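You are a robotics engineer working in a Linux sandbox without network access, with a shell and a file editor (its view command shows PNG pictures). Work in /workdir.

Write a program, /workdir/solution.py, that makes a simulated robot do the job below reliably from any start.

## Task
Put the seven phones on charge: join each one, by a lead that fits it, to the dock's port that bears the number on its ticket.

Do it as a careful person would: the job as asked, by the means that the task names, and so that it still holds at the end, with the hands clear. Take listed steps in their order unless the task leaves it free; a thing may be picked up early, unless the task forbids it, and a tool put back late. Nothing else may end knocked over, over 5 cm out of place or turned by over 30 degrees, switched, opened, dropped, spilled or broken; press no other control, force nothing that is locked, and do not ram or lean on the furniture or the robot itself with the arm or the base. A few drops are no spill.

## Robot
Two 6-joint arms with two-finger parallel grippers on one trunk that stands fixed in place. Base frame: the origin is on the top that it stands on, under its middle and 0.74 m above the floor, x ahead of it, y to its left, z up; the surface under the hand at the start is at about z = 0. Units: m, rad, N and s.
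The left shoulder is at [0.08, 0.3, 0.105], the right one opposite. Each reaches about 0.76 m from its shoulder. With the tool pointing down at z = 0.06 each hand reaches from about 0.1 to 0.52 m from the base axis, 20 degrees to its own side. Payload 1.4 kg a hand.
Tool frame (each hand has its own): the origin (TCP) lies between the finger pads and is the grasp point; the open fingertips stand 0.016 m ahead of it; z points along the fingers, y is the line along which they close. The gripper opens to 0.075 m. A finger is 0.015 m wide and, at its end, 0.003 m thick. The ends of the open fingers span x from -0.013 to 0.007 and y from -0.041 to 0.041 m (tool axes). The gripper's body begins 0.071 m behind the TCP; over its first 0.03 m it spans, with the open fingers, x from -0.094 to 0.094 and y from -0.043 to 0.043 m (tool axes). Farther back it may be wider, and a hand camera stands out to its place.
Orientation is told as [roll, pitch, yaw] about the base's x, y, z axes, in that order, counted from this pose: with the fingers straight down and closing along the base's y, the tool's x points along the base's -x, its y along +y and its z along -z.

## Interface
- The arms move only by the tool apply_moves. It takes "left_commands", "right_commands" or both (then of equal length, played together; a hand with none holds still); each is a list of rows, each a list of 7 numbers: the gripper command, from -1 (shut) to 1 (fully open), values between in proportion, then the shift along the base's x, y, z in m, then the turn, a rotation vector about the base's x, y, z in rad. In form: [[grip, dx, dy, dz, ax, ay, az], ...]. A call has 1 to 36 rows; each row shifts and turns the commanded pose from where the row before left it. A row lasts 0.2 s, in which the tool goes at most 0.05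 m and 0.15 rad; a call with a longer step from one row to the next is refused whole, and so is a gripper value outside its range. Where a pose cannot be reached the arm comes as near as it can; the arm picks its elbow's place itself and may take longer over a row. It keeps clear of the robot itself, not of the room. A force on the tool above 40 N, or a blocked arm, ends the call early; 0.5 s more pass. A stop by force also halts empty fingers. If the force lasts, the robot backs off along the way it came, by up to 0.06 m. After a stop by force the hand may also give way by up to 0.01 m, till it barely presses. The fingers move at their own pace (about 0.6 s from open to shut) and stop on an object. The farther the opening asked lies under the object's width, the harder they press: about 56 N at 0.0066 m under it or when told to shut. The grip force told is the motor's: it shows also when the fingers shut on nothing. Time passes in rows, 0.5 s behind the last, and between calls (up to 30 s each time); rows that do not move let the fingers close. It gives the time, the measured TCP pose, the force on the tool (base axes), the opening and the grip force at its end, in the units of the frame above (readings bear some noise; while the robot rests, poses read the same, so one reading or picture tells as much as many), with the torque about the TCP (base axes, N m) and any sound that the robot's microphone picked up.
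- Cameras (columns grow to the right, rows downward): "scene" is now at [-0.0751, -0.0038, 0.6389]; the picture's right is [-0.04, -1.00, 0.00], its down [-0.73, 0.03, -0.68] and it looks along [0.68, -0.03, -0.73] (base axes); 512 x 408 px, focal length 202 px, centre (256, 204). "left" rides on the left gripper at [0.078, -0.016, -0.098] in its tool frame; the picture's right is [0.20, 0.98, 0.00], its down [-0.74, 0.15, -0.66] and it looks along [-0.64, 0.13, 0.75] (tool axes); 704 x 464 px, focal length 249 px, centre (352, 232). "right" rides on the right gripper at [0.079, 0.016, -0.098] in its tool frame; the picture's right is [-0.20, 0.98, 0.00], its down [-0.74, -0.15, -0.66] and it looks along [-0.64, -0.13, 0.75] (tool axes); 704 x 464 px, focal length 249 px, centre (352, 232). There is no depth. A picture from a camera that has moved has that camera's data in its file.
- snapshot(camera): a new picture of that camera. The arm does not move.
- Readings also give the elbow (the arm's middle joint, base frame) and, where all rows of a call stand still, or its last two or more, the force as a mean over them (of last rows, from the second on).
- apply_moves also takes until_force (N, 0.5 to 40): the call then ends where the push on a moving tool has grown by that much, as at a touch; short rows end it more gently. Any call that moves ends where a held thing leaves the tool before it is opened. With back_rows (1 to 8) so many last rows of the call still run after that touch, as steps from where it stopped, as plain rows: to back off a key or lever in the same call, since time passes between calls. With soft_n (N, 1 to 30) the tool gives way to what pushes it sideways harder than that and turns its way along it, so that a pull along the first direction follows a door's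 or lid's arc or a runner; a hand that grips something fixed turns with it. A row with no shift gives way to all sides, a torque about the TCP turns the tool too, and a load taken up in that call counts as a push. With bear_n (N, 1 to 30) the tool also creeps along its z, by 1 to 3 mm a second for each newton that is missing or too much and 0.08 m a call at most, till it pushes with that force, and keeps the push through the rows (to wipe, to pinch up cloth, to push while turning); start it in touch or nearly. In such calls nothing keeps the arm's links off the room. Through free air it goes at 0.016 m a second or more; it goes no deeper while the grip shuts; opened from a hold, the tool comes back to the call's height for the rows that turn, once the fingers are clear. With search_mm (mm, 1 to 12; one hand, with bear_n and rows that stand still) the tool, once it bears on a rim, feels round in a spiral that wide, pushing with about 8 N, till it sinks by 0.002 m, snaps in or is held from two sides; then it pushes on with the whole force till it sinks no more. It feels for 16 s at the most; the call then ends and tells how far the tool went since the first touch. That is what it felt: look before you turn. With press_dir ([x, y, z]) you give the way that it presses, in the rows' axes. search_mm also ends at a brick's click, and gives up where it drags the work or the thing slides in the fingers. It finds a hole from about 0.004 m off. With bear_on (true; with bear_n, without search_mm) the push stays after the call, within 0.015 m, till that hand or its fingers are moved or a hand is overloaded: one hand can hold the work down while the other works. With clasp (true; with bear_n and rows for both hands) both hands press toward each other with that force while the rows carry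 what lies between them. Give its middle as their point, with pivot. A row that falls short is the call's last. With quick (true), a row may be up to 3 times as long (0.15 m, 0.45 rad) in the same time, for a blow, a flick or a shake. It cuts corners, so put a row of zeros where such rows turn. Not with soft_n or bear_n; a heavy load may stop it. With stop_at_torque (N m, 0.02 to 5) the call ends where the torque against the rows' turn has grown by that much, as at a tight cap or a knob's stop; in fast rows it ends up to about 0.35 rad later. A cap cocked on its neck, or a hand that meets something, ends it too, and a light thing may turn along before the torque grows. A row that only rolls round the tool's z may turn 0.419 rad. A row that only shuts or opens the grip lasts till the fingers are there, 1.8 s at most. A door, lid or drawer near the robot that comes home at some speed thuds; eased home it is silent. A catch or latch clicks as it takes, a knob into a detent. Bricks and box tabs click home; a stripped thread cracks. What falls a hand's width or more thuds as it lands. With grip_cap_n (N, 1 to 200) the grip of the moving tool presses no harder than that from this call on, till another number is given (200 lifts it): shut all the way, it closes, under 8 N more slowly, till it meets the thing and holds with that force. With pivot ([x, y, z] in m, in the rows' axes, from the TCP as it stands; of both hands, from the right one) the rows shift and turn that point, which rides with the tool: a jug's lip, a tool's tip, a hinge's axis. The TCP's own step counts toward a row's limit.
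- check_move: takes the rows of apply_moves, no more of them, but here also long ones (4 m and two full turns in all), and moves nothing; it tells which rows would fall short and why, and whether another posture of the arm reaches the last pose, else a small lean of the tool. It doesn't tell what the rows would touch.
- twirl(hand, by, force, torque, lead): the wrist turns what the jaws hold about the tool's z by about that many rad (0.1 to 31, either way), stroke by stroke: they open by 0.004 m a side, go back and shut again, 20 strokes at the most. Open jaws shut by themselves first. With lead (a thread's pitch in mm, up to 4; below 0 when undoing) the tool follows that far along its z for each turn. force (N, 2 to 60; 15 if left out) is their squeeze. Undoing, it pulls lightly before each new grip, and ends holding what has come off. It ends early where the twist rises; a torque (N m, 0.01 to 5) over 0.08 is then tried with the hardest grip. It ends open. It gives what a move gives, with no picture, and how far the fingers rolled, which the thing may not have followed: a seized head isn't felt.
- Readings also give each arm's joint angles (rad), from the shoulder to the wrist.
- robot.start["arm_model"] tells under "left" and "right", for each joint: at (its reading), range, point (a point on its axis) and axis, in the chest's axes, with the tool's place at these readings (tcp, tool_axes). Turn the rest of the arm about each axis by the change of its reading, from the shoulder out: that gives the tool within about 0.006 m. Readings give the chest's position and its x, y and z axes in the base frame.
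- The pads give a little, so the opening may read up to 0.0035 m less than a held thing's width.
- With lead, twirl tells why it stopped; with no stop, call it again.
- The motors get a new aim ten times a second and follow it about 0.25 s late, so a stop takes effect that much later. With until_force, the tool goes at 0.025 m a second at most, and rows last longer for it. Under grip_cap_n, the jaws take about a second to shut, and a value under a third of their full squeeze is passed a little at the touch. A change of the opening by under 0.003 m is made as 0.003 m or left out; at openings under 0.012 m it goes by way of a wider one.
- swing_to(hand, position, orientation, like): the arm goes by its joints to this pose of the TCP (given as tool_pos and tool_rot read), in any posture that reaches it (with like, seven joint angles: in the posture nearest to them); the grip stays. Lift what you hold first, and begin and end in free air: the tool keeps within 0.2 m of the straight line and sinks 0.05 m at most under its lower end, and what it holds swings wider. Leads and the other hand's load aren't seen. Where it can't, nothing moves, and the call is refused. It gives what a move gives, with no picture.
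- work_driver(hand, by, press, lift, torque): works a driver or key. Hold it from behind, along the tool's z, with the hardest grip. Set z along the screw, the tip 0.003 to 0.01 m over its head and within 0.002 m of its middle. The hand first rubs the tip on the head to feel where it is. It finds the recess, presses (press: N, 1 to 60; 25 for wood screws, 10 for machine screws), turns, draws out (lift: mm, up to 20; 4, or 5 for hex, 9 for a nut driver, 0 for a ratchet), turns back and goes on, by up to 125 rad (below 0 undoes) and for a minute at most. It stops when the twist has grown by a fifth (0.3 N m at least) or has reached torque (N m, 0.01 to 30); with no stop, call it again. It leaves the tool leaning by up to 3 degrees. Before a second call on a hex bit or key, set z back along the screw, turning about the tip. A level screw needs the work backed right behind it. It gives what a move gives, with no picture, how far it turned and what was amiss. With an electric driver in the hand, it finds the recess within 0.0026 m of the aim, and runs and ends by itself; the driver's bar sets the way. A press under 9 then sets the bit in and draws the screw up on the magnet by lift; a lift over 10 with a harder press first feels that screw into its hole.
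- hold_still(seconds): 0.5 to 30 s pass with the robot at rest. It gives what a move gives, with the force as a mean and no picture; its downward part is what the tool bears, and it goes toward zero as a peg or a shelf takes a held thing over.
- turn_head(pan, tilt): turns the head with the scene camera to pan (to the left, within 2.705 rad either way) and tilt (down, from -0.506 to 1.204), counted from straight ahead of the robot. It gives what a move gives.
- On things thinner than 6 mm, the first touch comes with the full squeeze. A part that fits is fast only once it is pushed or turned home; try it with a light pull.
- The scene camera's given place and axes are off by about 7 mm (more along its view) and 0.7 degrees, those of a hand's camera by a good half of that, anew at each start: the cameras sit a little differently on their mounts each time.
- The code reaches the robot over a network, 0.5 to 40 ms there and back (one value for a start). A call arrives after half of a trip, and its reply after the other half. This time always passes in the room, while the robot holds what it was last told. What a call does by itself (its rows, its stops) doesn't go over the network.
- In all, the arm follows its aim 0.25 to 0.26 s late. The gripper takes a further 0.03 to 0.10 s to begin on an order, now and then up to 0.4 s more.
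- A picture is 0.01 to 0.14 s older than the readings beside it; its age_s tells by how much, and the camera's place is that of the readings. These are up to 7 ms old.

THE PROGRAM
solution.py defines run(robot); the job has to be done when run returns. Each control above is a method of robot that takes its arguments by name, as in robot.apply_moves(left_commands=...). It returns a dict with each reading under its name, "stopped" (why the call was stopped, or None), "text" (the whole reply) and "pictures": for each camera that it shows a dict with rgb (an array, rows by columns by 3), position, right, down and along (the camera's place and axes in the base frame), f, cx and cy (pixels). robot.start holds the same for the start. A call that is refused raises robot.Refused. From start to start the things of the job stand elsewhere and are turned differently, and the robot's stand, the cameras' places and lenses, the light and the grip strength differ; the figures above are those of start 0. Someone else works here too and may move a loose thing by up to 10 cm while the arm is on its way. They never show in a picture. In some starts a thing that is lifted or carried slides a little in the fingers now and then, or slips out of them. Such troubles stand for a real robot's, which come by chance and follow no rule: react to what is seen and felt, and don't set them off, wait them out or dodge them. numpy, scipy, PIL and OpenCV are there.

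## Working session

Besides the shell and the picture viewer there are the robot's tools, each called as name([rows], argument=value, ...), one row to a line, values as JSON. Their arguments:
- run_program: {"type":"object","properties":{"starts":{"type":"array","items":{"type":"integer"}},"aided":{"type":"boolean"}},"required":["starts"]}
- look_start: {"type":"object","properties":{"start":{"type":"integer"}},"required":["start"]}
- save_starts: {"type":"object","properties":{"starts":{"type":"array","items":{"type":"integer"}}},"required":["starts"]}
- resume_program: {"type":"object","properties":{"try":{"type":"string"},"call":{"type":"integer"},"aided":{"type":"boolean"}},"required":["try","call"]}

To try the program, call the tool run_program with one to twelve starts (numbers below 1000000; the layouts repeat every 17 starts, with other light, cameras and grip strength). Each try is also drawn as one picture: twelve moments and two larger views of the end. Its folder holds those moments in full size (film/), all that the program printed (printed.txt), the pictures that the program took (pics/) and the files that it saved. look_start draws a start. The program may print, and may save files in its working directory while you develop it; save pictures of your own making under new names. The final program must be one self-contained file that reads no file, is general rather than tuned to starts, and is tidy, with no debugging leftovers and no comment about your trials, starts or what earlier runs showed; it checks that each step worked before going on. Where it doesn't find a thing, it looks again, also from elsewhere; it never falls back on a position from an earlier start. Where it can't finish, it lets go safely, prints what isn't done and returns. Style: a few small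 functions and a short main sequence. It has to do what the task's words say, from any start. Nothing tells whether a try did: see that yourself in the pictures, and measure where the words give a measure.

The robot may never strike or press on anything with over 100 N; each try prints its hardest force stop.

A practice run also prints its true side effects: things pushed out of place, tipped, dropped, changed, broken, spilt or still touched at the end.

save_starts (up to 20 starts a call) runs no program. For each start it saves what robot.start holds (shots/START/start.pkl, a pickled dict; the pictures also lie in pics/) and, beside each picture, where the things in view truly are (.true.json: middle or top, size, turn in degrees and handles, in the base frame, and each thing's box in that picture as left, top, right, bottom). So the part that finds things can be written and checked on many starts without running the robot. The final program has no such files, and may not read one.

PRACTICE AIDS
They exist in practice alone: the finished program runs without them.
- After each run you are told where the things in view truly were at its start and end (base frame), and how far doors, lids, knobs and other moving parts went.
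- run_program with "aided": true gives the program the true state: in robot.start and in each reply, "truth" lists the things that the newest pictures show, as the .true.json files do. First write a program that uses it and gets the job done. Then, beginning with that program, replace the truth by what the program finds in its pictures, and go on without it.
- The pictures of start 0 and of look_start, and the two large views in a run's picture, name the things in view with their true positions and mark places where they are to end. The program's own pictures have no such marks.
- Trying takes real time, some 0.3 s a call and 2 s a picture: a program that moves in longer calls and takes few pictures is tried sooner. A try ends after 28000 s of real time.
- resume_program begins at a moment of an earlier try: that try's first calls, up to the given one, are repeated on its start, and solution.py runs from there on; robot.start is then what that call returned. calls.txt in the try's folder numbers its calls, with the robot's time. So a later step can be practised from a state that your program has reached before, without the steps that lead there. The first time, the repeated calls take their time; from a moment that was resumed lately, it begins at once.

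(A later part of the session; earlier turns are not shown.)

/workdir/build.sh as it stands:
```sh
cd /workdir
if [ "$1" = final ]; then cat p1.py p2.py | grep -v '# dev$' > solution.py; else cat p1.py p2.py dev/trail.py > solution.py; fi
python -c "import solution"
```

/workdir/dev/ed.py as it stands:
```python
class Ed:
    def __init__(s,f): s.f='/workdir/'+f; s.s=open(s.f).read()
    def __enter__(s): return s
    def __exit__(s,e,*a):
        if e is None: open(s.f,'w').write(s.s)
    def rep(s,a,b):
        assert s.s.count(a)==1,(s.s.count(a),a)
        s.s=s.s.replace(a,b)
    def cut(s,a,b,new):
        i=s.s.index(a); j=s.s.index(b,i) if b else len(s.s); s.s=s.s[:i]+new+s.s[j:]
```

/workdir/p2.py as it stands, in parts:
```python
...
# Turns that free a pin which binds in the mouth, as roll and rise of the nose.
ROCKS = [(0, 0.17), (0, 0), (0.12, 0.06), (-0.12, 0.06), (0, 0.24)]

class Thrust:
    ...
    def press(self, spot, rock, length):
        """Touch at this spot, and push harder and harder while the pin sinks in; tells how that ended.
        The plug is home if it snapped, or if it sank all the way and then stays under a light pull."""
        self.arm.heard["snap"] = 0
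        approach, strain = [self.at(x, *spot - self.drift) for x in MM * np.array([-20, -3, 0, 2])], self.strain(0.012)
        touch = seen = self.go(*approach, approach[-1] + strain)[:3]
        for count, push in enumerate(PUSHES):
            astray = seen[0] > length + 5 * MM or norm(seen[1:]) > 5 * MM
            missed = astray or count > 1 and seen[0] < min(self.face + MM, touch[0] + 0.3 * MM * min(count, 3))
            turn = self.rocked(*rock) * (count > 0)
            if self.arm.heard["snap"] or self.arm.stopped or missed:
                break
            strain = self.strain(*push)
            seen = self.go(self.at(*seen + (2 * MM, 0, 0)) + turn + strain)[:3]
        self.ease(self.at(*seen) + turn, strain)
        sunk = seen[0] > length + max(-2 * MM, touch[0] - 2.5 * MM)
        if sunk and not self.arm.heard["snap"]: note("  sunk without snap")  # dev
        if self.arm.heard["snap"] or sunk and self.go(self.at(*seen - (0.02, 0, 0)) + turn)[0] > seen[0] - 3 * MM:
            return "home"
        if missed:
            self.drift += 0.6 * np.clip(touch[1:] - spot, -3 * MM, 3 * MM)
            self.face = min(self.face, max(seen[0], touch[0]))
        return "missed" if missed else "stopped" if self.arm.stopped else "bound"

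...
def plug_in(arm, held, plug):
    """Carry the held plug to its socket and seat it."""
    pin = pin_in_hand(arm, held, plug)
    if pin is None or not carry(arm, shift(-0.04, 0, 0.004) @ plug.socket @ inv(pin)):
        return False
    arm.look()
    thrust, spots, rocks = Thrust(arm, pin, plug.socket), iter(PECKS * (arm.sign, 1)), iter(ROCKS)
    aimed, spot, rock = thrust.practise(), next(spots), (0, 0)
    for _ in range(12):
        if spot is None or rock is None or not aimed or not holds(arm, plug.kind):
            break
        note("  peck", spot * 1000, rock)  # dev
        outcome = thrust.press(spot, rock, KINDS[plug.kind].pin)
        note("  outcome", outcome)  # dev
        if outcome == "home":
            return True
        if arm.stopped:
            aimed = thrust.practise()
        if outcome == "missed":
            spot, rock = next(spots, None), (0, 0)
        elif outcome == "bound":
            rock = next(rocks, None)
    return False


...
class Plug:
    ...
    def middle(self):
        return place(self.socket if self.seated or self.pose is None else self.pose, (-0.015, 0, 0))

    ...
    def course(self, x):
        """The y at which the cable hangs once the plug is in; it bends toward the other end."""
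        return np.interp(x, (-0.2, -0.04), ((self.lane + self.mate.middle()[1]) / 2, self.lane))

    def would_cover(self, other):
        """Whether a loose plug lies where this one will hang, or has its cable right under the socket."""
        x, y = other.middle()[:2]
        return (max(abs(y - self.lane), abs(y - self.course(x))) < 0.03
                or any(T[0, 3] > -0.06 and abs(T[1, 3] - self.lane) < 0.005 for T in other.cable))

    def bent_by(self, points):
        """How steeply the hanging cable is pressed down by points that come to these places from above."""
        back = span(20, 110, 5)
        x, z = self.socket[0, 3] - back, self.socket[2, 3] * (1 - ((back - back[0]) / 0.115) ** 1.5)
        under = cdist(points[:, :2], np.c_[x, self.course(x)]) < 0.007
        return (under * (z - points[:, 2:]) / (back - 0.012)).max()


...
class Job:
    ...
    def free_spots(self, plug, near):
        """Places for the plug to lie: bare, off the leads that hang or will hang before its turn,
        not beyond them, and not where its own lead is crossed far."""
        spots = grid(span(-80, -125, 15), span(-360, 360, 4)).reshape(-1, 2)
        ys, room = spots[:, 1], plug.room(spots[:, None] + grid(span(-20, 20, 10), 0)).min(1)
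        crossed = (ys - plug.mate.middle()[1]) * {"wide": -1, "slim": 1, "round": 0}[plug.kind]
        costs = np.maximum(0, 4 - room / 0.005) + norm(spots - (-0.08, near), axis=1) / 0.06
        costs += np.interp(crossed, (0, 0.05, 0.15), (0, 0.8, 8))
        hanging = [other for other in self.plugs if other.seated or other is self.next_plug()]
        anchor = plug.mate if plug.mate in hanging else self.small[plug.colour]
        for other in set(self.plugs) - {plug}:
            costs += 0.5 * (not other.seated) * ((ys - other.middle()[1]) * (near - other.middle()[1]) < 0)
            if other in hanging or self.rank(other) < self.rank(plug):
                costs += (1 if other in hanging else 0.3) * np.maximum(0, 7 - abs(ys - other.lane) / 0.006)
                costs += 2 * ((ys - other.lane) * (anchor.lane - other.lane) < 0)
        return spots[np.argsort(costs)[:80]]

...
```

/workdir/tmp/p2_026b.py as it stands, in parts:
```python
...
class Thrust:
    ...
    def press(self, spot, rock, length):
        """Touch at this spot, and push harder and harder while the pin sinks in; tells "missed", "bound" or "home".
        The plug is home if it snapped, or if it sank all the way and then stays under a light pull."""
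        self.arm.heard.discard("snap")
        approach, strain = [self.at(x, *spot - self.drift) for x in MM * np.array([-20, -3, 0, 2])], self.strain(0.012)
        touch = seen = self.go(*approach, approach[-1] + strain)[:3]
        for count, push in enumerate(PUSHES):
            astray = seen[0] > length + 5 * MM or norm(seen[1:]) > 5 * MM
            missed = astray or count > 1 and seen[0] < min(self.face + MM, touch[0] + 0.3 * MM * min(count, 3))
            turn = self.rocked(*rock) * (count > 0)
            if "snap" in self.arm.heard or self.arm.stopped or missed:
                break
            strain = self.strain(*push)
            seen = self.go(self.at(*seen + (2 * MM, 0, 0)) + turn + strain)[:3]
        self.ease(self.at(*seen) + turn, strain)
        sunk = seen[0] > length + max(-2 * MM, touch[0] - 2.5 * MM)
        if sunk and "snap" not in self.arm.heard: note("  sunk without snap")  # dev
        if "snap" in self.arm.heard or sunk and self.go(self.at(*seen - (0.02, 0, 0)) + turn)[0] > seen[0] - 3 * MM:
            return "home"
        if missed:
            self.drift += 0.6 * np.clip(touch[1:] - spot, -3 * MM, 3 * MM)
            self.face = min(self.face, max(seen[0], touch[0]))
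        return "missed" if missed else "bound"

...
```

View /workdir/tmp/a.png

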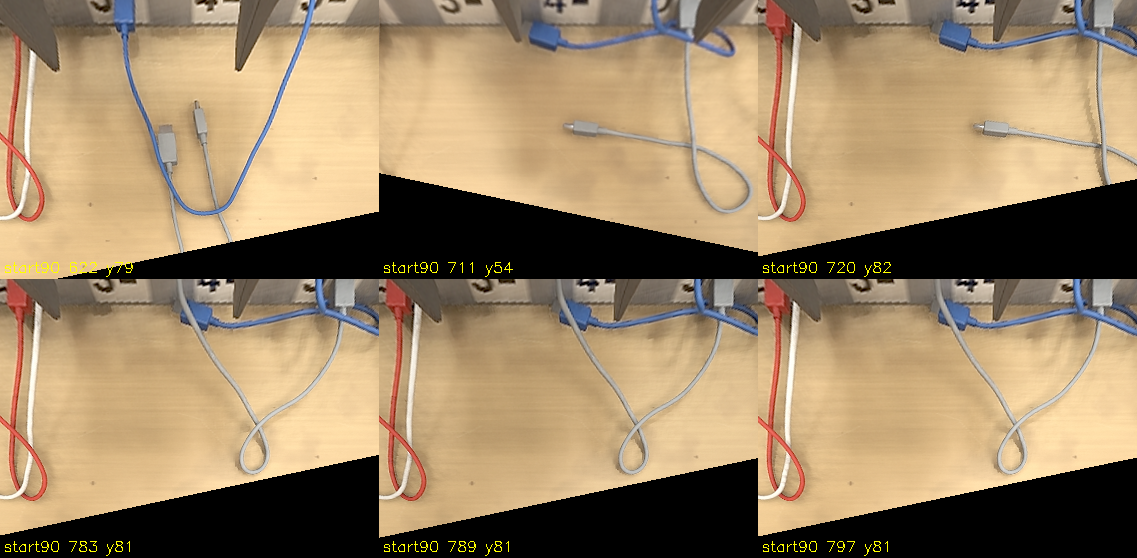

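```bash
cd /workdir; PYTHONPATH=dev python - <<'E'
from ed import Ed
with Ed('p2.py') as e:
    e.cut('    def would_cover(self, other):','    def bent_by(','''    def leeway(self, x, y):
        """How far a plug whose middle lies at this place keeps from where this one and its cable will hang."""
        return np.minimum(np.maximum(abs(y - self.lane), abs(y - self.course(x))), abs(y - self.course(x - 0.008)) + 0.015)

    def would_cover(self, other):
        """Whether a loose plug lies where this one will hang, or has its cable right under the socket."""
        return (self.leeway(*other.middle()[:2]) < 0.03
                or any(T[0, 3] > -0.06 and abs(T[1, 3] - self.lane) < 0.005 for T in other.cable))

''')
    e.rep('''                costs += (1 if other in hanging else 0.3) * np.maximum(0, 7 - abs(ys - other.lane) / 0.006)
''','''                leeway = np.minimum(abs(ys - other.lane), other.leeway(*spots.T))
                costs += (1 if other in hanging else 0.3) * np.maximum(0, 7 - leeway / 0.006)
''')
    e.rep('''        return "missed" if missed else "stopped" if self.arm.stopped else "bound"''','''        return "missed" if missed else "bound"''')
    e.rep('''        elif outcome == "bound":
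            rock''','''        else:
            rock''')
    e.rep("ROCKS = [(0, 0.17), (0, 0), (0.12, 0.06), (-0.12, 0.06), (0, 0.24)]","ROCKS = [(0, 0.17), (0, 0), (0.12, 0.06), (-0.12, 0.06), (0, 0.24), (0, 0.1), (0, 0)]")
E
bash build.sh; python tmp/dry.py 028_start{85,86,87,88,89,90} 027_start{74,75,76} 028_start{94,95,96,97,98,99} 027_start{83,84}; cp p2.py tmp/p2_new.py; cp tmp/p2_028.py p2.py; bash build.sh; echo OLD;  python tmp/dry.py 028_start{85,86,87,88,89,90} 027_start{74,75,76} 028_start{94,95,96,97,98,99} 027_start{83,84}; cp tmp/p2_new.py p2.py; bash build.sh
```

```text
028_start85 whW whitS(216>264,-80) reW redS(161>132,-80) whS reS greyW(105>52,-125) blW blS blS yeW yeR greeS(-295>-352,-80) grW grS blW grW grR
028_start86 whitS(303>348,-125) whW redS(218>176,-80) reW redS(176>264,-80) whS reS greyW(74>76,-80) blW greyR(39>48,-80) blS blS yeW yeR greeS(-300>-352,-80) grW grS blW grW grR
028_start87 whW reW whS reS blS yeW yeR greeS(-303>-352,-80) grW grS blW blS greyW(106>88,-80) blW grW grR
028_start88 whitS(281>264,-80) whW reW whS reS blacW(-71>28,-95) blS yeW yeR greeS(-303>-352,-80) grW grS blW blueW(7>44,-95) blS greyW(103>68,-125) blW grW grR
028_start89 whW whitS(227>264,-80) reW redS(177>132,-80) whS reS blacW(-72>-56,-80) blS yeW yeR greeS(-283>-352,-80) grW grS blW blueW(27>40,-125) blS blW grW grR
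028_start90 whW reW redS(174>264,-80) whS reS blacW(-88>-52,-80) blS yeW yeR greeS(-329>-352,-80) grW grS blW blS greyW(107>92,-80) blW grW grR
027_start74 whW reW redS(157>132,-80) whS reS blacW(-65>-52,-80) blS yeW yeR greeS(-300>-352,-80) grW grS blW blueW(0>56,-80) blS blW grW grR
027_start75 whW reW redS(166>132,-80) whS reS blacW(-73>28,-125) blS yeW yeR greeS(-309>-352,-80) grW grS blW blueW(7>28,-80) blueW(28>28,-80) blS greyW(96>84,-80) blW grW grR
027_start76 whW reW whS reS blacW(-78>-44,-80) blS yeW yeR greeS(-330>-352,-80) grW grS blW blueW(17>32,-80) blS greyW(95>84,-80) blW grW grR
028_start94 whW greyW(204>116,-80) reW greyR(164>80,-80) whS reS blacW(-80>-52,-80) yellW(-81>-160,-80) blS yellR(-133>-184,-80) yeW yeR greeS(-292>-352,-80) grW grS blW blueW(16>44,-80) blS greyW(116>64,-80) blW grW grR
028_start95 whW whitS(225>264,-80) reW whS reS blS yeW yeR greeS(-278>-264,-80) grW grS blW blS blW grW grR
028_start96 whW reW redS(182>56,-110) whS reS blueW(6>44,-80) blS blS yeW yeR grW grS blW greyW(120>64,-125) blW grW grR
028_start97 reW redS(198>264,-80) whW reS whS blS yeW yeR greeS(-308>-352,-80) grW grS blW greyR(3>68,-80) blS blW grW grR
028_start98 whW reW greyW(151>120,-110) whS reS blacW(-79>-56,-80) blS yeW yeR grW grS blW blueW(3>44,-80) blS greyW(120>68,-80) greyR(115>92,-80) blW grW grR
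028_start99 whW reW whS reS blacW(-87>32,-80) blS yeW yeR greeS(-303>-352,-80) grW grS blW blueW(0>44,-80) blS greyW(131>72,-110) blW grW grR
027_start83 whW reW redS(165>132,-80) whS reS blS yeW yeR greeS(-297>-352,-80) grW grS blW blueW(15>40,-80) blS greyW(105>88,-80) blW grW grR
027_start84 whW whitS(228>352,-80) reW redS(188>264,-80) whS reS blS yeW yeR greeS(-303>-352,-80) grW grS blW blS blW grW grR
OLD
028_start85 whW whitS(216>264,-80) reW redS(161>132,-80) whS reS greyW(105>96,-80) blW blS blS yeW yeR greeS(-295>-352,-80) grW grS blW grW grR
028_start86 whitS(303>348,-125) whW redS(218>176,-80) reW redS(176>264,-80) whS reS blW blS blS yeW yeR greeS(-300>-352,-80) grW grS blW grW grR
028_start87 whW reW whS reS blS yeW yeR greeS(-303>-352,-80) grW grS blW blS greyW(106>92,-80) blW grW grR
028_start88 whitS(281>264,-80) whW reW whS reS blacW(-71>28,-95) blS yeW yeR greeS(-303>-352,-80) grW grS blW blueW(7>44,-95) blS greyW(103>68,-125) blW grW grR
028_start89 whW whitS(227>264,-80) reW redS(177>132,-80) whS reS blacW(-72>-56,-80) blS yeW yeR greeS(-283>-352,-80) grW grS blW blueW(27>40,-125) blS blW grW grR
028_start90 whW reW redS(174>264,-80) whS reS blacW(-88>-52,-80) blS yeW yeR greeS(-329>-352,-80) grW grS blW blS greyW(107>92,-80) blW grW grR
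027_start74 whW reW redS(157>132,-80) whS reS blacW(-65>-52,-80) blS yeW yeR greeS(-300>-352,-80) grW grS blW blueW(0>56,-80) blS blW grW grR
027_start75 whW reW redS(166>132,-80) whS reS blacW(-73>28,-125) blS yeW yeR greeS(-309>-352,-80) grW grS blW blueW(7>28,-80) blueW(28>28,-80) blS blW grW grR
027_start76 whW reW whS reS blacW(-78>-44,-80) blS yeW yeR greeS(-330>-352,-80) grW grS blW blueW(17>32,-80) blS blW grW grR
028_start94 whW greyW(204>116,-80) reW greyR(164>88,-80) whS reS blacW(-80>-52,-80) yellW(-81>-160,-80) blS yellR(-133>-184,-80) yeW yeR greeS(-292>-352,-80) grW grS blW blueW(16>44,-80) blS greyW(116>68,-80) blW grW grR
028_start95 whW whitS(225>264,-80) reW whS reS blS yeW yeR greeS(-278>-264,-80) grW grS blW blS blW grW grR
028_start96 whW reW redS(182>56,-110) whS reS blueW(6>44,-80) blS blS yeW yeR grW grS blW greyW(120>64,-125) blW grW grR
028_start97 reW redS(198>264,-80) whW reS whS blS yeW yeR greeS(-308>-352,-80) grW grS blW greyR(3>68,-80) blS blW grW grR
028_start98 whW reW greyW(151>120,-110) whS reS blacW(-79>-56,-80) blS yeW yeR grW grS blW blueW(3>44,-80) blS greyW(120>68,-80) greyR(115>92,-80) blW grW grR
028_start99 whW reW whS reS blacW(-87>32,-80) blS yeW yeR greeS(-303>-352,-80) grW grS blW blueW(0>44,-80) blS greyW(131>72,-110) blW grW grR
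027_start83 whW reW redS(165>132,-80) whS reS blS yeW yeR greeS(-297>-352,-80) grW grS blW blueW(15>40,-80) blS greyW(105>92,-80) blW grW grR
027_start84 whW whitS(228>352,-80) reW redS(188>264,-80) whS reS blS yeW yeR greeS(-303>-352,-80) grW grS blW blS blW grW grR
```

```bash
cd /workdir; python tmp/sum.py 025 026 027 -q | grep -v 'END 14' | awk '{n=length($0); print substr($0,1,40) " ... " substr($0, n-330)}'
```

```text
025_start43 END 13 in 1334 1767s 23:whit ... 1043:cblacW !1055blk | 1058:cgreyW MISSING | 1079:greyW(-24,56,-163)NOGRASP SWEEP" | 1149:greyW(-29,56,173)NOGRASP | 1159:greyW(-29,56,173)NOGRASP SWEEP | 1193:greyW(-11,55,8)tug56 w0.0z2.6 SWEEP | 1242:greyW(-2,46,-10)tug96y0.4 w0.4z4.0 SWEEP | 1290:greyW(-122,123,150)tug76t0.1 w0.2z1.2 | 1312:greyW(-29,0,-28)tug76t0.45 w0.0z3.2
025_start47 END 13 in 1224 1790s whitW+  ... 5,-105,-75) w0.0z5.7 | 1032:blacW(-127,-112,-92)y0.4 w15.2z3.8 !1049reach LAG24 !1052reach LAG31 lay-88,-108 | 1067:blacW(-65,-105,-10) w7.6z3.5 lay-85,-108 EDGE | 1090:blacW(-89,-112,-32)y0.4 w7.4z3.9 lay-88,-96 EDGE | 1120:blacW(-61,-93,-5) w7.4z3.1 lay-88,-112 EDGE | 1148:blacW(-66,-108,-10)y0.4 w7.4z3.2 lay-88,-112 EDGE | ccc
025_start48 END 13 in 1208 1844s whitW+  ... (-11,82,85)NOGRASP SWEEP"""" | 939:greyR(-6,29,-68)tug92y0.4 lay-157,88 !954pop | greyR+ 993:greyW(-45,84,-20)y0.4 w0.0z3.1 | 1012:greyW(-25,85,-8)y0.4 !1016reach !1018pop LAG23 LAG23 LAG22 LAG21 LAG21 LAG20 n3.0/t1.4 n3.0/t1.3 n3.0/t1.4 lay-88,40 LAG26 | 1062:greyW(-12,-40,2)tug46 lay-126,44 | 1093:greyW(-71,55,15) lay-133,44 p7
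026_start51 END 13 in 1288 1864s 23:whit ... 186,-136 | 829:yellW(-14,-128,-23)tug86y0.4t0.45 w0.0z3.4 lay-166,-132 | 858:greyW(-59,91,-5)y0.4 OK | greyR+ 945:yellW(-26,-132,-35)tug56y0.4 lay-121,-132 | yellW+ ccccccc1131:cblacS MISSING SWEEP | 1177:blacS(-12,-12,-107)NOGRASP SWEEP | 1216:blacS NOTFOUND | 1217:cblacS MISSING SWEEP | 1264:blacS NOTFOUND | 1265:cblacS MISSING
026_start52 END 10 in 1500 2066s 23:whit ... cS MISSING SWEEP | 905:blacS(-4,-89,73)NOGRASP | 908:greyW(-129,82,30) lay-133,56 LAG20 p7 | 1035:greyW(-105,69,22) lay-130,80 LAG23 p7 | 1182:greyW(-105,86,0) !1283pop p5 OK | cc1338:cblueS MISSING | 1353:blueS(-13,4,23)y-0.4 n6.8/t6.8 n6.5/t7.3 n6.5/t6.3 !1391blk SUNK !1404pop, pop !1411reach lay-126,80 p7 | 1478:cblueW MISSING
026_start58 END 12 in 1579 1885s whitW+  ... 9z3.7 lay-84,0 EDGE | 1182:greyR(-9,3,-5)P lay-84,44 | 1205:blueS(-78,22,0)y-0.4 w5.9z3.1 lay-126,52 EDGE | 1221:greyR(-38,83,30) lay-84,88 p7 | 1332:greyR(-52,98,15) w8.4z3.6 p4 OK | 1415:greeW(-77,-322,-98)y0.4 w0.0z2.5 | 1430:greeW(-81,-339,-83)y0.4 n4.5 n4.8 n4.8 lay-85,-308 LAG21 | 1472:greeW(-49,-326,-55)y0.4 lay-85,-308 p7
026_start60 END 13 in 1417 1819s whitW+  ... 2,-281,32)tug82 lay-147,-264 | 979:greeS(-34,-336,-22) !1010blk OK | 1015:blacW(-77,-6,58)tug46 lay-111,-52 | 1031:blacW(-52,-30,20) !1066blk p2 OK | blueW+ blueS+ 1168:greyW(-104,64,-23)y0.4 w15.1z5.7 !1222blk !1238blk lay-85,44 p7 | greyW+ greyR+ 1368:yellW(-9,-146,0)tug46 lay-141,-132 | 1391:yellW(-36,-68,37)tug56 lay-121,-132
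027_start68 END 13 in 1287 1826s 23:whit ... ,167)tug42y3.1 w0.0z3.0 lay-107,48 | 1183:greyR(-113,59,167)tug62y3.1 w0.0z2.8 lay-127,64 | 1202:greyR(-132,75,-175)tug52y0.8t0.45 w0.0z4.0 lay-117,92 | 1221:greyR(-137,71,180)tug42y0.8t0.45 lay-107,88 !1238pop | 1243:greyR(-110,58,175)tug52y0.4t0.1 w0.0z-0.4 lay-117,60 | 1260:greyR(-117,50,172)tug62y-0.8t0.1 w0.0z-0.7 lay-127,56
027_start69 END 13 in 1357 1832s 23:whit ... 35,65)y0.4 w6.3z3.3 lay-82,12 EDGE | 1244:blueS(-63,27,32) w12.3z3.5 lay-84,12 | 1260:blueS(-67,23,32)y0.4 w12.2z3.3 lay-82,12 | 1278:blueS(-62,22,32)y0.4 w6.3z3.3 lay-76,13 EDGE | 1296:blueS(-55,26,40)y-0.4 w5.9z5.8 lay-68,15 EDGE | 1316:blueS(-57,23,37) w5.9z4.2 lay-72,12 EDGE | 1332:blueS(-56,23,38)y-0.4 w5.9z4.2 lay-82,4 EDGE
027_start79 END 13 in 1404 1839s 23:whit ... (-90,-125,-21)y0.4 !999FORCE w6.2z5.0 lay-82,4 EDGE | 1025:blueS(-78,-10,65)t0.1 w0.0z7.7 lay-84,28 | 1046:blueS(-100,-10,97)t0.1 lay-84,28 | blueS+ cccc1181:cyellW !1184pop | 1197:cblacW !1208blk | ccc1264:cblacS MISSING | 1281:blacS(-75,-36,73) n3.8/t-1.1 n3.5/t-0.9 n3.5/t-0.4 lay-114,-232 p7 | 1380:blacS(-78,-240,-22) w0.0z4.0
```

run_program(starts=[102,103,105,107,108,109,110,113,115,116,117,118], aided=true)

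```text
start 102: the program ran to its end; ended at 810 s after 675 calls; force stops 0; side effects: none; picture: runs/029_start102/film.png
truly, at the start (base frame, m): white dock lead middle [0.201, 0.233, 0.002]; white wide plug middle [0.306, 0.244, 0.004], turned -95.0 degrees; red dock lead middle [0.295, 0.15, 0.002]; red wide plug middle [0.392, 0.191, 0.004], turned -75.0 degrees; red slim plug middle [0.402, 0.152, 0.004], turned -78.0 degrees; grey dock lead middle [0.301, 0.078, 0.002]; grey wide plug middle [0.402, 0.095, 0.004], turned -88.0 degrees; grey round plug middle [0.409, 0.058, 0.005], turned -96.0 degrees; blue dock lead middle [0.285, -0.004, 0.003]; blue wide plug middle [0.389, 0.017, 0.004], turned -90.0 degrees; black dock lead middle [0.235, -0.04, 0.002]; black wide plug middle [0.336, -0.009, 0.004], turned -84.0 degrees; yellow dock lead middle [0.279, -0.236, 0.003]; yellow wide plug middle [0.359, -0.172, 0.004], turned -71.0 degrees; yellow round plug middle [0.389, -0.213, 0.005], turned -66.0 degrees; green dock lead middle [0.27, -0.257, 0.004]
truly, at the end (base frame, m): white dock lead middle [0.346, 0.234, 0.024]; white wide plug middle [0.45, 0.298, 0.022], turned -90.0 degrees; red dock lead middle [0.347, 0.22, 0.026]; red wide plug middle [0.45, 0.21, 0.022], turned -90.0 degrees; red slim plug middle [0.437, 0.254, 0.065], turned -90.0 degrees; grey dock lead middle [0.36, 0.015, 0.026]; grey wide plug middle [0.45, -0.054, 0.022], turned -90.0 degrees; grey round plug middle [0.439, 0.078, 0.067], turned -90.0 degrees; blue dock lead middle [0.348, 0.057, 0.022]; blue wide plug middle [0.45, 0.122, 0.022], turned -90.0 degrees; blue slim plug middle [0.437, -0.01, 0.064], turned -90.0 degrees; black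 dock lead middle [0.357, -0.164, 0.026]; black wide plug middle [0.45, -0.23, 0.022], turned -90.0 degrees; black slim plug middle [0.437, -0.098, 0.064], turned -90.0 degrees; yellow dock lead middle [0.363, -0.2, 0.017]; yellow wide plug middle [0.45, -0.142, 0.022], turned -90.0 degrees

start 103: the program ran to its end; ended at 2081 s after 1507 calls; force stops 0; side effects: none; picture: runs/029_start103/film.png
truly, at the start (base frame, m): white dock lead middle [0.325, 0.306, 0.002]; white wide plug middle [0.426, 0.275, 0.004], turned -119.0 degrees; white slim plug middle [0.408, 0.239, 0.004], turned -119.0 degrees; red dock lead middle [0.308, 0.2, 0.002]; red wide plug middle [0.413, 0.195, 0.004], turned -104.0 degrees; red slim plug middle [0.404, 0.156, 0.004], turned -104.0 degrees; grey dock lead middle [0.24, -0.051, 0.002]; grey wide plug middle [0.321, 0.018, 0.004], turned -61.0 degrees; blue dock lead middle [0.333, -0.101, 0.003]; blue wide plug middle [0.409, -0.028, 0.004], turned -62.0 degrees; blue slim plug middle [0.429, -0.063, 0.004], turned -62.0 degrees; black dock lead middle [0.238, -0.138, 0.002]; black wide plug middle [0.342, -0.116, 0.004], turned -89.0 degrees; black slim plug middle [0.343, -0.156, 0.004], turned -89.0 degrees; yellow dock lead middle [0.318, -0.208, 0.002]; yellow wide plug middle [0.424, -0.214, 0.004], turned -104.0 degrees
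truly, at the end (base frame, m): white dock lead middle [0.347, 0.186, 0.027]; white wide plug middle [0.449, 0.248, 0.022], turned -90.0 degrees; red dock lead middle [0.346, 0.175, 0.025]; red wide plug middle [0.449, 0.16, 0.022], turned -91.0 degrees; red slim plug middle [0.437, 0.204, 0.064], turned -90.0 degrees; grey dock lead middle [0.359, -0.038, 0.025]; grey wide plug middle [0.449, -0.104, 0.022], turned -90.0 degrees; grey round plug middle [0.439, 0.028, 0.066], turned -90.0 degrees; blue dock lead middle [0.35, 0.017, 0.022]; blue wide plug middle [0.448, 0.072, 0.022], turned -90.0 degrees; blue slim plug middle [0.437, -0.06, 0.065], turned -90.0 degrees; black dock lead middle [0.354, -0.22, 0.024]; black wide plug middle [0.449, -0.28, 0.022], turned -90.0 degrees; black slim plug middle [0.436, -0.149, 0.064], turned -84.0 degrees; yellow dock lead middle [0.345, -0.213, 0.018]; yellow wide plug middle [0.449, -0.192, 0.021], turned -91.0 degrees

start 105: the program ran to its end; ended at 822 s after 698 calls; force stops 0; side effects: none; picture: runs/029_start105/film.png
truly, at the start (base frame, m): white dock lead middle [0.27, 0.379, 0.002]; white wide plug middle [0.374, 0.356, 0.004], turned -114.0 degrees; white slim plug middle [0.359, 0.319, 0.004], turned -114.0 degrees; red dock lead middle [0.219, 0.219, 0.002]; red wide plug middle [0.325, 0.226, 0.004], turned -97.0 degrees; red slim plug middle [0.321, 0.186, 0.004], turned -97.0 degrees; grey dock lead middle [0.31, 0.159, 0.002]; grey wide plug middle [0.416, 0.138, 0.004], turned -128.0 degrees; grey round plug middle [0.393, 0.105, 0.005], turned -128.0 degrees; blue dock lead middle [0.317, 0.012, 0.002]; blue wide plug middle [0.417, 0.049, 0.004], turned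 -80.0 degrees; black dock lead middle [0.305, -0.046, 0.002]; black wide plug middle [0.41, -0.033, 0.004], turned -92.0 degrees; black slim plug middle [0.408, -0.073, 0.004], turned -96.0 degrees; yellow dock lead middle [0.254, -0.146, 0.002]; yellow wide plug middle [0.352, -0.107, 0.004], turned -80.0 degrees
truly, at the end (base frame, m): white dock lead middle [0.346, 0.284, 0.025]; white wide plug middle [0.45, 0.348, 0.022], turned -90.0 degrees; red dock lead middle [0.346, 0.275, 0.025]; red wide plug middle [0.45, 0.26, 0.022], turned -90.0 degrees; red slim plug middle [0.437, 0.304, 0.064], turned -90.0 degrees; grey dock lead middle [0.359, 0.067, 0.027]; grey wide plug middle [0.45, -0.004, 0.022], turned -90.0 degrees; grey round plug middle [0.439, 0.128, 0.067], turned -90.0 degrees; blue dock lead middle [0.348, 0.107, 0.021]; blue wide plug middle [0.449, 0.172, 0.021], turned -89.0 degrees; blue slim plug middle [0.437, 0.04, 0.064], turned -90.0 degrees; black dock lead middle [0.355, -0.117, 0.032]; black wide plug middle [0.449, -0.18, 0.022], turned -90.0 degrees; black slim plug middle [0.437, -0.048, 0.064], turned -90.0 degrees; yellow dock lead middle [0.344, -0.11, 0.022]; yellow wide plug middle [0.45, -0.092, 0.022], turned -90.0 degrees

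start 107: the program ran to its end; ended at 932 s after 772 calls; force stops 0; side effects: none; picture: runs/029_start107/film.png
truly, at the start (base frame, m): white dock lead middle [0.237, 0.263, 0.002]; white wide plug middle [0.341, 0.241, 0.004], turned -113.0 degrees; white slim plug middle [0.326, 0.204, 0.004], turned -113.0 degrees; red dock lead middle [0.303, 0.123, 0.002]; red wide plug middle [0.404, 0.154, 0.004], turned -84.0 degrees; red slim plug middle [0.409, 0.115, 0.004], turned -84.0 degrees; grey dock lead middle [0.263, 0.008, 0.002]; grey wide plug middle [0.361, 0.049, 0.004], turned -78.0 degrees; blue dock lead middle [0.33, -0.077, 0.002]; blue wide plug middle [0.423, -0.026, 0.004], turned -72.0 degrees; blue slim plug middle [0.435, -0.064, 0.004], turned -73.0 degrees; black dock lead middle [0.272, -0.201, 0.002]; black wide plug middle [0.362, -0.145, 0.004], turned -69.0 degrees; black slim plug middle [0.377, -0.182, 0.004], turned -69.0 degrees; yellow dock lead middle [0.302, -0.295, 0.003]; yellow wide plug middle [0.392, -0.241, 0.004], turned -67.0 degrees
truly, at the end (base frame, m): white dock lead middle [0.346, 0.184, 0.024]; white wide plug middle [0.449, 0.248, 0.022], turned -90.0 degrees; red dock lead middle [0.347, 0.172, 0.026]; red wide plug middle [0.45, 0.16, 0.022], turned -90.0 degrees; red slim plug middle [0.437, 0.204, 0.065], turned -90.0 degrees; grey dock lead middle [0.36, -0.035, 0.025]; grey wide plug middle [0.45, -0.104, 0.022], turned -90.0 degrees; grey round plug middle [0.439, 0.028, 0.066], turned -90.0 degrees; blue dock lead middle [0.348, 0.006, 0.022]; blue wide plug middle [0.45, 0.072, 0.022], turned -90.0 degrees; blue slim plug middle [0.437, -0.06, 0.064], turned -90.0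 degrees; black dock lead middle [0.355, -0.217, 0.033]; black wide plug middle [0.45, -0.28, 0.022], turned -90.0 degrees; black slim plug middle [0.437, -0.148, 0.064], turned -90.0 degrees; yellow dock lead middle [0.344, -0.213, 0.021]; yellow wide plug middle [0.449, -0.192, 0.022], turned -89.0 degrees

start 108: the program ran to its end; ended at 1035 s after 783 calls; force stops 0; side effects: none; picture: runs/029_start108/film.png
truly, at the start (base frame, m): white dock lead middle [0.22, 0.177, 0.002]; white wide plug middle [0.322, 0.206, 0.004], turned -86.0 degrees; white slim plug middle [0.326, 0.166, 0.004], turned -86.0 degrees; red dock lead middle [0.309, 0.178, 0.005]; red wide plug middle [0.413, 0.187, 0.004], turned -96.0 degrees; red slim plug middle [0.409, 0.147, 0.004], turned -96.0 degrees; grey dock lead middle [0.315, 0.044, 0.003]; grey wide plug middle [0.42, 0.063, 0.004], turned -92.0 degrees; blue dock lead middle [0.261, 0.025, 0.003]; blue wide plug middle [0.355, -0.014, 0.005], turned -127.0 degrees; black dock lead middle [0.248, -0.086, 0.002]; black wide plug middle [0.353, -0.077, 0.004], turned -96.0 degrees; black slim plug middle [0.35, -0.117, 0.004], turned -96.0 degrees; yellow dock lead middle [0.311, -0.217, 0.002]; yellow wide plug middle [0.411, -0.181, 0.004], turned -81.0 degrees; yellow round plug middle [0.419, -0.22, 0.005], turned -81.0 degrees
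truly, at the end (base frame, m): white dock lead middle [0.346, 0.234, 0.023]; white wide plug middle [0.449, 0.298, 0.022], turned -90.0 degrees; red dock lead middle [0.349, 0.234, 0.027]; red wide plug middle [0.45, 0.21, 0.022], turned -90.0 degrees; red slim plug middle [0.437, 0.254, 0.065], turned -90.0 degrees; grey dock lead middle [0.365, 0.024, 0.028]; grey wide plug middle [0.45, -0.054, 0.022], turned -90.0 degrees; grey round plug middle [0.439, 0.078, 0.067], turned -90.0 degrees; blue dock lead middle [0.35, 0.059, 0.02]; blue wide plug middle [0.449, 0.122, 0.023], turned -88.0 degrees; blue slim plug middle [0.437, -0.01, 0.064], turned -90.0 degrees; black dock lead middle [0.355, -0.167, 0.032]; black wide plug middle [0.45, -0.23, 0.022], turned -90.0 degrees; black slim plug middle [0.437, -0.098, 0.064], turned -90.0 degrees; yellow dock lead middle [0.344, -0.16, 0.022]; yellow wide plug middle [0.45, -0.142, 0.022], turned -90.0 degrees

start 109: the program ran to its end; ended at 1183 s after 1005 calls; force stops 0; side effects: none; picture: runs/029_start109/film.png
truly, at the start (base frame, m): white dock lead middle [0.26, 0.204, 0.002]; white wide plug middle [0.359, 0.244, 0.004], turned -79.0 degrees; white slim plug middle [0.367, 0.204, 0.004], turned -79.0 degrees; red dock lead middle [0.273, 0.106, 0.002]; red wide plug middle [0.371, 0.148, 0.004], turned -75.0 degrees; red slim plug middle [0.378, 0.108, 0.004], turned -78.0 degrees; grey dock lead middle [0.252, 0.033, 0.002]; grey wide plug middle [0.354, 0.034, 0.004], turned -98.0 degrees; blue dock lead middle [0.292, -0.1, 0.002]; blue wide plug middle [0.385, -0.049, 0.004], turned -72.0 degrees; blue slim plug middle [0.398, -0.087, 0.004], turned -73.0 degrees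; black dock lead middle [0.318, -0.192, 0.002]; black wide plug middle [0.404, -0.131, 0.004], turned -66.0 degrees; black slim plug middle [0.421, -0.167, 0.004], turned -66.0 degrees; yellow dock lead middle [0.26, -0.283, 0.003]; yellow wide plug middle [0.359, -0.243, 0.004], turned -78.0 degrees
truly, at the end (base frame, m): white dock lead middle [0.347, 0.187, 0.022]; white wide plug middle [0.45, 0.248, 0.022], turned -90.0 degrees; white slim plug middle [0.437, 0.116, 0.064], turned -90.0 degrees; red dock lead middle [0.346, 0.181, 0.024]; red wide plug middle [0.449, 0.16, 0.022], turned -90.0 degrees; red slim plug middle [0.437, 0.204, 0.065], turned -90.0 degrees; grey dock lead middle [0.364, -0.033, 0.027]; grey wide plug middle [0.449, -0.104, 0.022], turned -91.0 degrees; grey round plug middle [0.439, 0.028, 0.066], turned -90.0 degrees; blue dock lead middle [0.349, 0.009, 0.02]; blue wide plug middle [0.45, 0.072, 0.022], turned -90.0 degrees; blue slim plug middle [0.437, -0.06, 0.065], turned -91.0 degrees; black dock lead middle [0.358, -0.213, 0.026]; black wide plug middle [0.449, -0.28, 0.022], turned -90.0 degrees; black slim plug middle [0.437, -0.148, 0.064], turned -90.0 degrees; yellow dock lead middle [0.36, -0.243, 0.019]

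start 110: the program ran to its end; ended at 1007 s after 864 calls; force stops 0; side effects: none; picture: runs/029_start110/film.png
truly, at the start (base frame, m): white dock lead middle [0.279, 0.327, 0.002]; white wide plug middle [0.374, 0.374, 0.004], turned -75.0 degrees; white slim plug middle [0.385, 0.335, 0.004], turned -75.0 degrees; red dock lead middle [0.265, 0.25, 0.002]; red wide plug middle [0.362, 0.292, 0.004], turned -78.0 degrees; red slim plug middle [0.371, 0.253, 0.004], turned -78.0 degrees; grey dock lead middle [0.255, 0.147, 0.002]; grey wide plug middle [0.353, 0.187, 0.004], turned -79.0 degrees; grey round plug middle [0.363, 0.148, 0.005], turned -79.0 degrees; blue dock lead middle [0.323, 0.103, 0.002]; blue wide plug middle [0.431, 0.105, 0.004], turned -114.0 degrees; blue slim plug middle [0.416, 0.068, 0.004], turned -114.0 degrees; black dock lead middle [0.265, -0.029, 0.002]; black wide plug middle [0.362, 0.013, 0.004], turned -78.0 degrees; yellow dock lead middle [0.3, -0.142, 0.002]; yellow wide plug middle [0.396, -0.098, 0.004], turned -76.0 degrees
truly, at the end (base frame, m): white dock lead middle [0.346, 0.334, 0.024]; white wide plug middle [0.449, 0.398, 0.022], turned -90.0 degrees; white slim plug middle [0.437, 0.266, 0.064], turned -90.0 degrees; red dock lead middle [0.346, 0.326, 0.025]; red wide plug middle [0.45, 0.31, 0.022], turned -90.0 degrees; red slim plug middle [0.437, 0.354, 0.065], turned -90.0 degrees; grey dock lead middle [0.362, 0.118, 0.03]; grey wide plug middle [0.45, 0.046, 0.022], turned -90.0 degrees; grey round plug middle [0.439, 0.178, 0.067], turned -90.0 degrees; blue dock lead middle [0.35, 0.143, 0.019]; blue wide plug middle [0.449, 0.221, 0.022], turned -87.0 degrees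; black dock lead middle [0.355, -0.067, 0.031]; black wide plug middle [0.45, -0.13, 0.022], turned -90.0 degrees; black slim plug middle [0.437, 0.002, 0.064], turned -89.0 degrees; yellow dock lead middle [0.344, -0.063, 0.021]; yellow wide plug middle [0.449, -0.042, 0.022], turned -90.0 degrees

start 113: the program ran to its end; ended at 956 s after 765 calls; force stops 0; side effects: none; picture: runs/029_start113/film.png
truly, at the start (base frame, m): white dock lead middle [0.278, 0.266, 0.002]; white wide plug middle [0.383, 0.289, 0.004], turned -87.0 degrees; white slim plug middle [0.382, 0.248, 0.004], turned -92.0 degrees; red dock lead middle [0.32, 0.207, 0.002]; red wide plug middle [0.428, 0.209, 0.004], turned -99.0 degrees; red slim plug middle [0.417, 0.171, 0.004], turned -99.0 degrees; grey dock lead middle [0.281, 0.116, 0.002]; grey wide plug middle [0.387, 0.11, 0.004], turned -105.0 degrees; grey round plug middle [0.379, 0.07, 0.005], turned -105.0 degrees; blue dock lead middle [0.252, -0.018, 0.003]; blue wide plug middle [0.358, -0.003, 0.004], turned -92.0 degrees; blue slim plug middle [0.355, -0.041, 0.004], turned -94.0 degrees; black dock lead middle [0.325, -0.045, 0.002]; black wide plug middle [0.43, -0.062, 0.004], turned -113.0 degrees; black slim plug middle [0.416, -0.1, 0.004], turned -111.0 degrees; yellow dock lead middle [0.253, -0.15, 0.002]
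truly, at the end (base frame, m): white dock lead middle [0.346, 0.234, 0.025]; white wide plug middle [0.45, 0.298, 0.022], turned -90.0 degrees; red dock lead middle [0.346, 0.226, 0.025]; red wide plug middle [0.45, 0.21, 0.022], turned -90.0 degrees; red slim plug middle [0.437, 0.254, 0.065], turned -90.0 degrees; grey dock lead middle [0.381, 0.042, 0.058]; grey wide plug middle [0.449, -0.054, 0.023], turned -92.0 degrees; grey round plug middle [0.439, 0.078, 0.066], turned -90.0 degrees; blue dock lead middle [0.361, 0.072, 0.044]; blue wide plug middle [0.45, 0.122, 0.022], turned -90.0 degrees; blue slim plug middle [0.437, -0.01, 0.064], turned -93.0 degrees; black dock lead middle [0.355, -0.167, 0.031]; black wide plug middle [0.45, -0.23, 0.022], turned -90.0 degrees; black slim plug middle [0.437, -0.098, 0.064], turned -90.0 degrees; yellow dock lead middle [0.344, -0.16, 0.021]; yellow wide plug middle [0.45, -0.142, 0.022], turned -90.0 degrees

start 115: the program ran to its end; ended at 1685 s after 1124 calls; force stops 0; side effects: none; picture: runs/029_start115/film.png
truly, at the start (base frame, m): white dock lead middle [0.257, 0.336, 0.003]; white wide plug middle [0.354, 0.379, 0.004], turned -81.0 degrees; white slim plug middle [0.363, 0.339, 0.004], turned -78.0 degrees; red dock lead middle [0.241, 0.313, 0.004]; red wide plug middle [0.346, 0.294, 0.004], turned -112.0 degrees; red slim plug middle [0.33, 0.256, 0.004], turned -108.0 degrees; grey dock lead middle [0.325, 0.189, 0.002]; grey wide plug middle [0.415, 0.244, 0.004], turned -69.0 degrees; grey round plug middle [0.431, 0.208, 0.005], turned -69.0 degrees; blue dock lead middle [0.263, 0.044, 0.003]; blue wide plug middle [0.358, 0.095, 0.004], turned -73.0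 degrees; blue slim plug middle [0.365, 0.059, 0.004], turned -72.0 degrees; black dock lead middle [0.267, 0.016, 0.005]; black wide plug middle [0.372, 0.008, 0.004], turned -105.0 degrees; black slim plug middle [0.363, -0.03, 0.004], turned -101.0 degrees; yellow dock lead middle [0.295, -0.123, 0.002]
truly, at the end (base frame, m): white dock lead middle [0.347, 0.334, 0.023]; white wide plug middle [0.45, 0.398, 0.022], turned -90.0 degrees; red dock lead middle [0.347, 0.335, 0.025]; red wide plug middle [0.448, 0.31, 0.021], turned -90.0 degrees; red slim plug middle [0.437, 0.354, 0.064], turned -90.0 degrees; grey dock lead middle [0.36, 0.112, 0.026]; grey wide plug middle [0.449, 0.046, 0.022], turned -90.0 degrees; grey round plug middle [0.439, 0.178, 0.066], turned -90.0 degrees; blue dock lead middle [0.402, 0.115, 0.028]; blue wide plug middle [0.45, 0.222, 0.022], turned 90.0 degrees; blue slim plug middle [0.437, 0.09, 0.065], turned 90.0 degrees; black dock lead middle [0.383, -0.029, 0.039]; black wide plug middle [0.449, -0.13, 0.022], turned -90.0 degrees; black slim plug middle [0.437, 0.001, 0.064], turned -86.0 degrees; yellow dock lead middle [0.349, -0.045, 0.02]; yellow wide plug middle [0.449, -0.042, 0.022], turned -90.0 degrees

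start 116: the program ran to its end; ended at 1770 s after 1313 calls; force stops 0; side effects: none; picture: runs/029_start116/film.png
truly, at the start (base frame, m): white dock lead middle [0.263, 0.324, 0.002]; white wide plug middle [0.368, 0.308, 0.004], turned -110.0 degrees; white slim plug middle [0.355, 0.27, 0.004], turned -110.0 degrees; red dock lead middle [0.208, 0.172, 0.003]; red wide plug middle [0.309, 0.214, 0.004], turned -78.0 degrees; red slim plug middle [0.311, 0.168, 0.004], turned -80.0 degrees; grey dock lead middle [0.32, 0.169, 0.002]; grey wide plug middle [0.426, 0.17, 0.004], turned -100.0 degrees; grey round plug middle [0.421, 0.13, 0.005], turned -99.0 degrees; blue dock lead middle [0.259, -0.018, 0.002]; blue wide plug middle [0.345, 0.043, 0.004], turned -65.0 degrees; black dock lead middle [0.3, -0.101, 0.002]; black wide plug middle [0.39, -0.045, 0.004], turned -69.0 degrees; black slim plug middle [0.405, -0.082, 0.004], turned -69.0 degrees; yellow dock lead middle [0.318, -0.192, 0.003]; yellow wide plug middle [0.39, -0.126, 0.004], turned -69.0 degrees
truly, at the end (base frame, m): white dock lead middle [0.346, 0.284, 0.024]; white wide plug middle [0.449, 0.348, 0.022], turned -90.0 degrees; red dock lead middle [0.347, 0.271, 0.026]; red wide plug middle [0.45, 0.26, 0.022], turned -90.0 degrees; red slim plug middle [0.437, 0.304, 0.065], turned -90.0 degrees; grey dock lead middle [0.38, 0.091, 0.053]; grey wide plug middle [0.449, -0.003, 0.022], turned -92.0 degrees; grey round plug middle [0.439, 0.128, 0.067], turned -90.0 degrees; blue dock lead middle [0.363, 0.119, 0.036]; blue wide plug middle [0.449, 0.172, 0.022], turned -90.0 degrees; blue slim plug middle [0.436, 0.041, 0.064], turned -93.0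 degrees; black dock lead middle [0.357, -0.114, 0.026]; black wide plug middle [0.45, -0.18, 0.022], turned -90.0 degrees; black slim plug middle [0.437, -0.048, 0.064], turned -90.0 degrees; yellow dock lead middle [0.353, -0.137, 0.017]; yellow wide plug middle [0.45, -0.092, 0.022], turned -90.0 degrees

start 117: the program ran to its end; ended at 861 s after 719 calls; force stops 0; side effects: none; picture: runs/029_start117/film.png
truly, at the start (base frame, m): white dock lead middle [0.282, 0.287, 0.002]; white wide plug middle [0.388, 0.288, 0.004], turned -100.0 degrees; white slim plug middle [0.381, 0.249, 0.004], turned -101.0 degrees; red dock lead middle [0.325, 0.197, 0.002]; red wide plug middle [0.431, 0.194, 0.004], turned -103.0 degrees; red slim plug middle [0.423, 0.155, 0.004], turned -103.0 degrees; grey dock lead middle [0.299, 0.072, 0.002]; grey wide plug middle [0.402, 0.096, 0.004], turned -88.0 degrees; grey round plug middle [0.406, 0.056, 0.005], turned -88.0 degrees; blue dock lead middle [0.317, -0.044, 0.002]; blue wide plug middle [0.397, 0.01, 0.004], turned -50.0 degrees; blue slim plug middle [0.423, -0.02, 0.004], turned -50.0 degrees; black dock lead middle [0.291, -0.096, 0.002]; black wide plug middle [0.392, -0.064, 0.004], turned -83.0 degrees; black slim plug middle [0.398, -0.103, 0.004], turned -83.0 degrees; yellow dock lead middle [0.31, -0.257, 0.002]
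truly, at the end (base frame, m): white dock lead middle [0.346, 0.234, 0.024]; white wide plug middle [0.45, 0.298, 0.022], turned -90.0 degrees; red dock lead middle [0.346, 0.223, 0.025]; red wide plug middle [0.449, 0.21, 0.022], turned -90.0 degrees; red slim plug middle [0.437, 0.254, 0.064], turned -90.0 degrees; grey dock lead middle [0.364, 0.021, 0.026]; grey wide plug middle [0.45, -0.054, 0.022], turned -90.0 degrees; grey round plug middle [0.439, 0.078, 0.067], turned -90.0 degrees; blue dock lead middle [0.35, 0.065, 0.021]; blue wide plug middle [0.45, 0.122, 0.022], turned -90.0 degrees; blue slim plug middle [0.437, -0.01, 0.065], turned -90.0 degrees; black dock lead middle [0.355, -0.165, 0.032]; black wide plug middle [0.45, -0.23, 0.022], turned -90.0 degrees; black slim plug middle [0.437, -0.098, 0.064], turned -90.0 degrees; yellow dock lead middle [0.344, -0.154, 0.022]; yellow wide plug middle [0.45, -0.142, 0.022], turned -90.0 degrees

start 118: the program ran to its end; ended at 891 s after 733 calls; force stops 0; side effects: none; picture: runs/029_start118/film.png
truly, at the start (base frame, m): white dock lead middle [0.249, 0.28, 0.002]; white wide plug middle [0.351, 0.251, 0.004], turned -117.0 degrees; white slim plug middle [0.333, 0.215, 0.004], turned -117.0 degrees; red dock lead middle [0.321, 0.197, 0.002]; red wide plug middle [0.427, 0.209, 0.004], turned -122.0 degrees; red slim plug middle [0.406, 0.175, 0.004], turned -122.0 degrees; grey dock lead middle [0.305, 0.053, 0.002]; grey wide plug middle [0.403, 0.08, 0.004], turned -76.0 degrees; grey round plug middle [0.415, 0.041, 0.005], turned -76.0 degrees; blue dock lead middle [0.243, 0.013, 0.002]; blue wide plug middle [0.35, 0.028, 0.004], turned -87.0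 degrees; black dock lead middle [0.304, -0.05, 0.003]; black wide plug middle [0.414, -0.059, 0.004], turned -100.0 degrees; black slim plug middle [0.397, -0.094, 0.004], turned -102.0 degrees; yellow dock lead middle [0.317, -0.112, 0.002]; yellow wide plug middle [0.414, -0.149, 0.004], turned -119.0 degrees
truly, at the end (base frame, m): white dock lead middle [0.348, 0.237, 0.021]; white wide plug middle [0.45, 0.298, 0.022], turned -90.0 degrees; white slim plug middle [0.437, 0.166, 0.064], turned -90.0 degrees; red dock lead middle [0.351, 0.217, 0.031]; red wide plug middle [0.449, 0.209, 0.022], turned -86.0 degrees; red slim plug middle [0.437, 0.254, 0.064], turned -90.0 degrees; grey dock lead middle [0.363, 0.02, 0.027]; grey wide plug middle [0.45, -0.054, 0.022], turned -90.0 degrees; grey round plug middle [0.439, 0.078, 0.066], turned -90.0 degrees; blue dock lead middle [0.349, 0.052, 0.018]; blue wide plug middle [0.449, 0.121, 0.022], turned -88.0 degrees; blue slim plug middle [0.436, -0.01, 0.064], turned -88.0 degrees; black dock lead middle [0.355, -0.167, 0.031]; black wide plug middle [0.449, -0.23, 0.022], turned -90.0 degrees; black slim plug middle [0.437, -0.098, 0.064], turned -89.0 degrees; yellow dock lead middle [0.344, -0.159, 0.022]
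```

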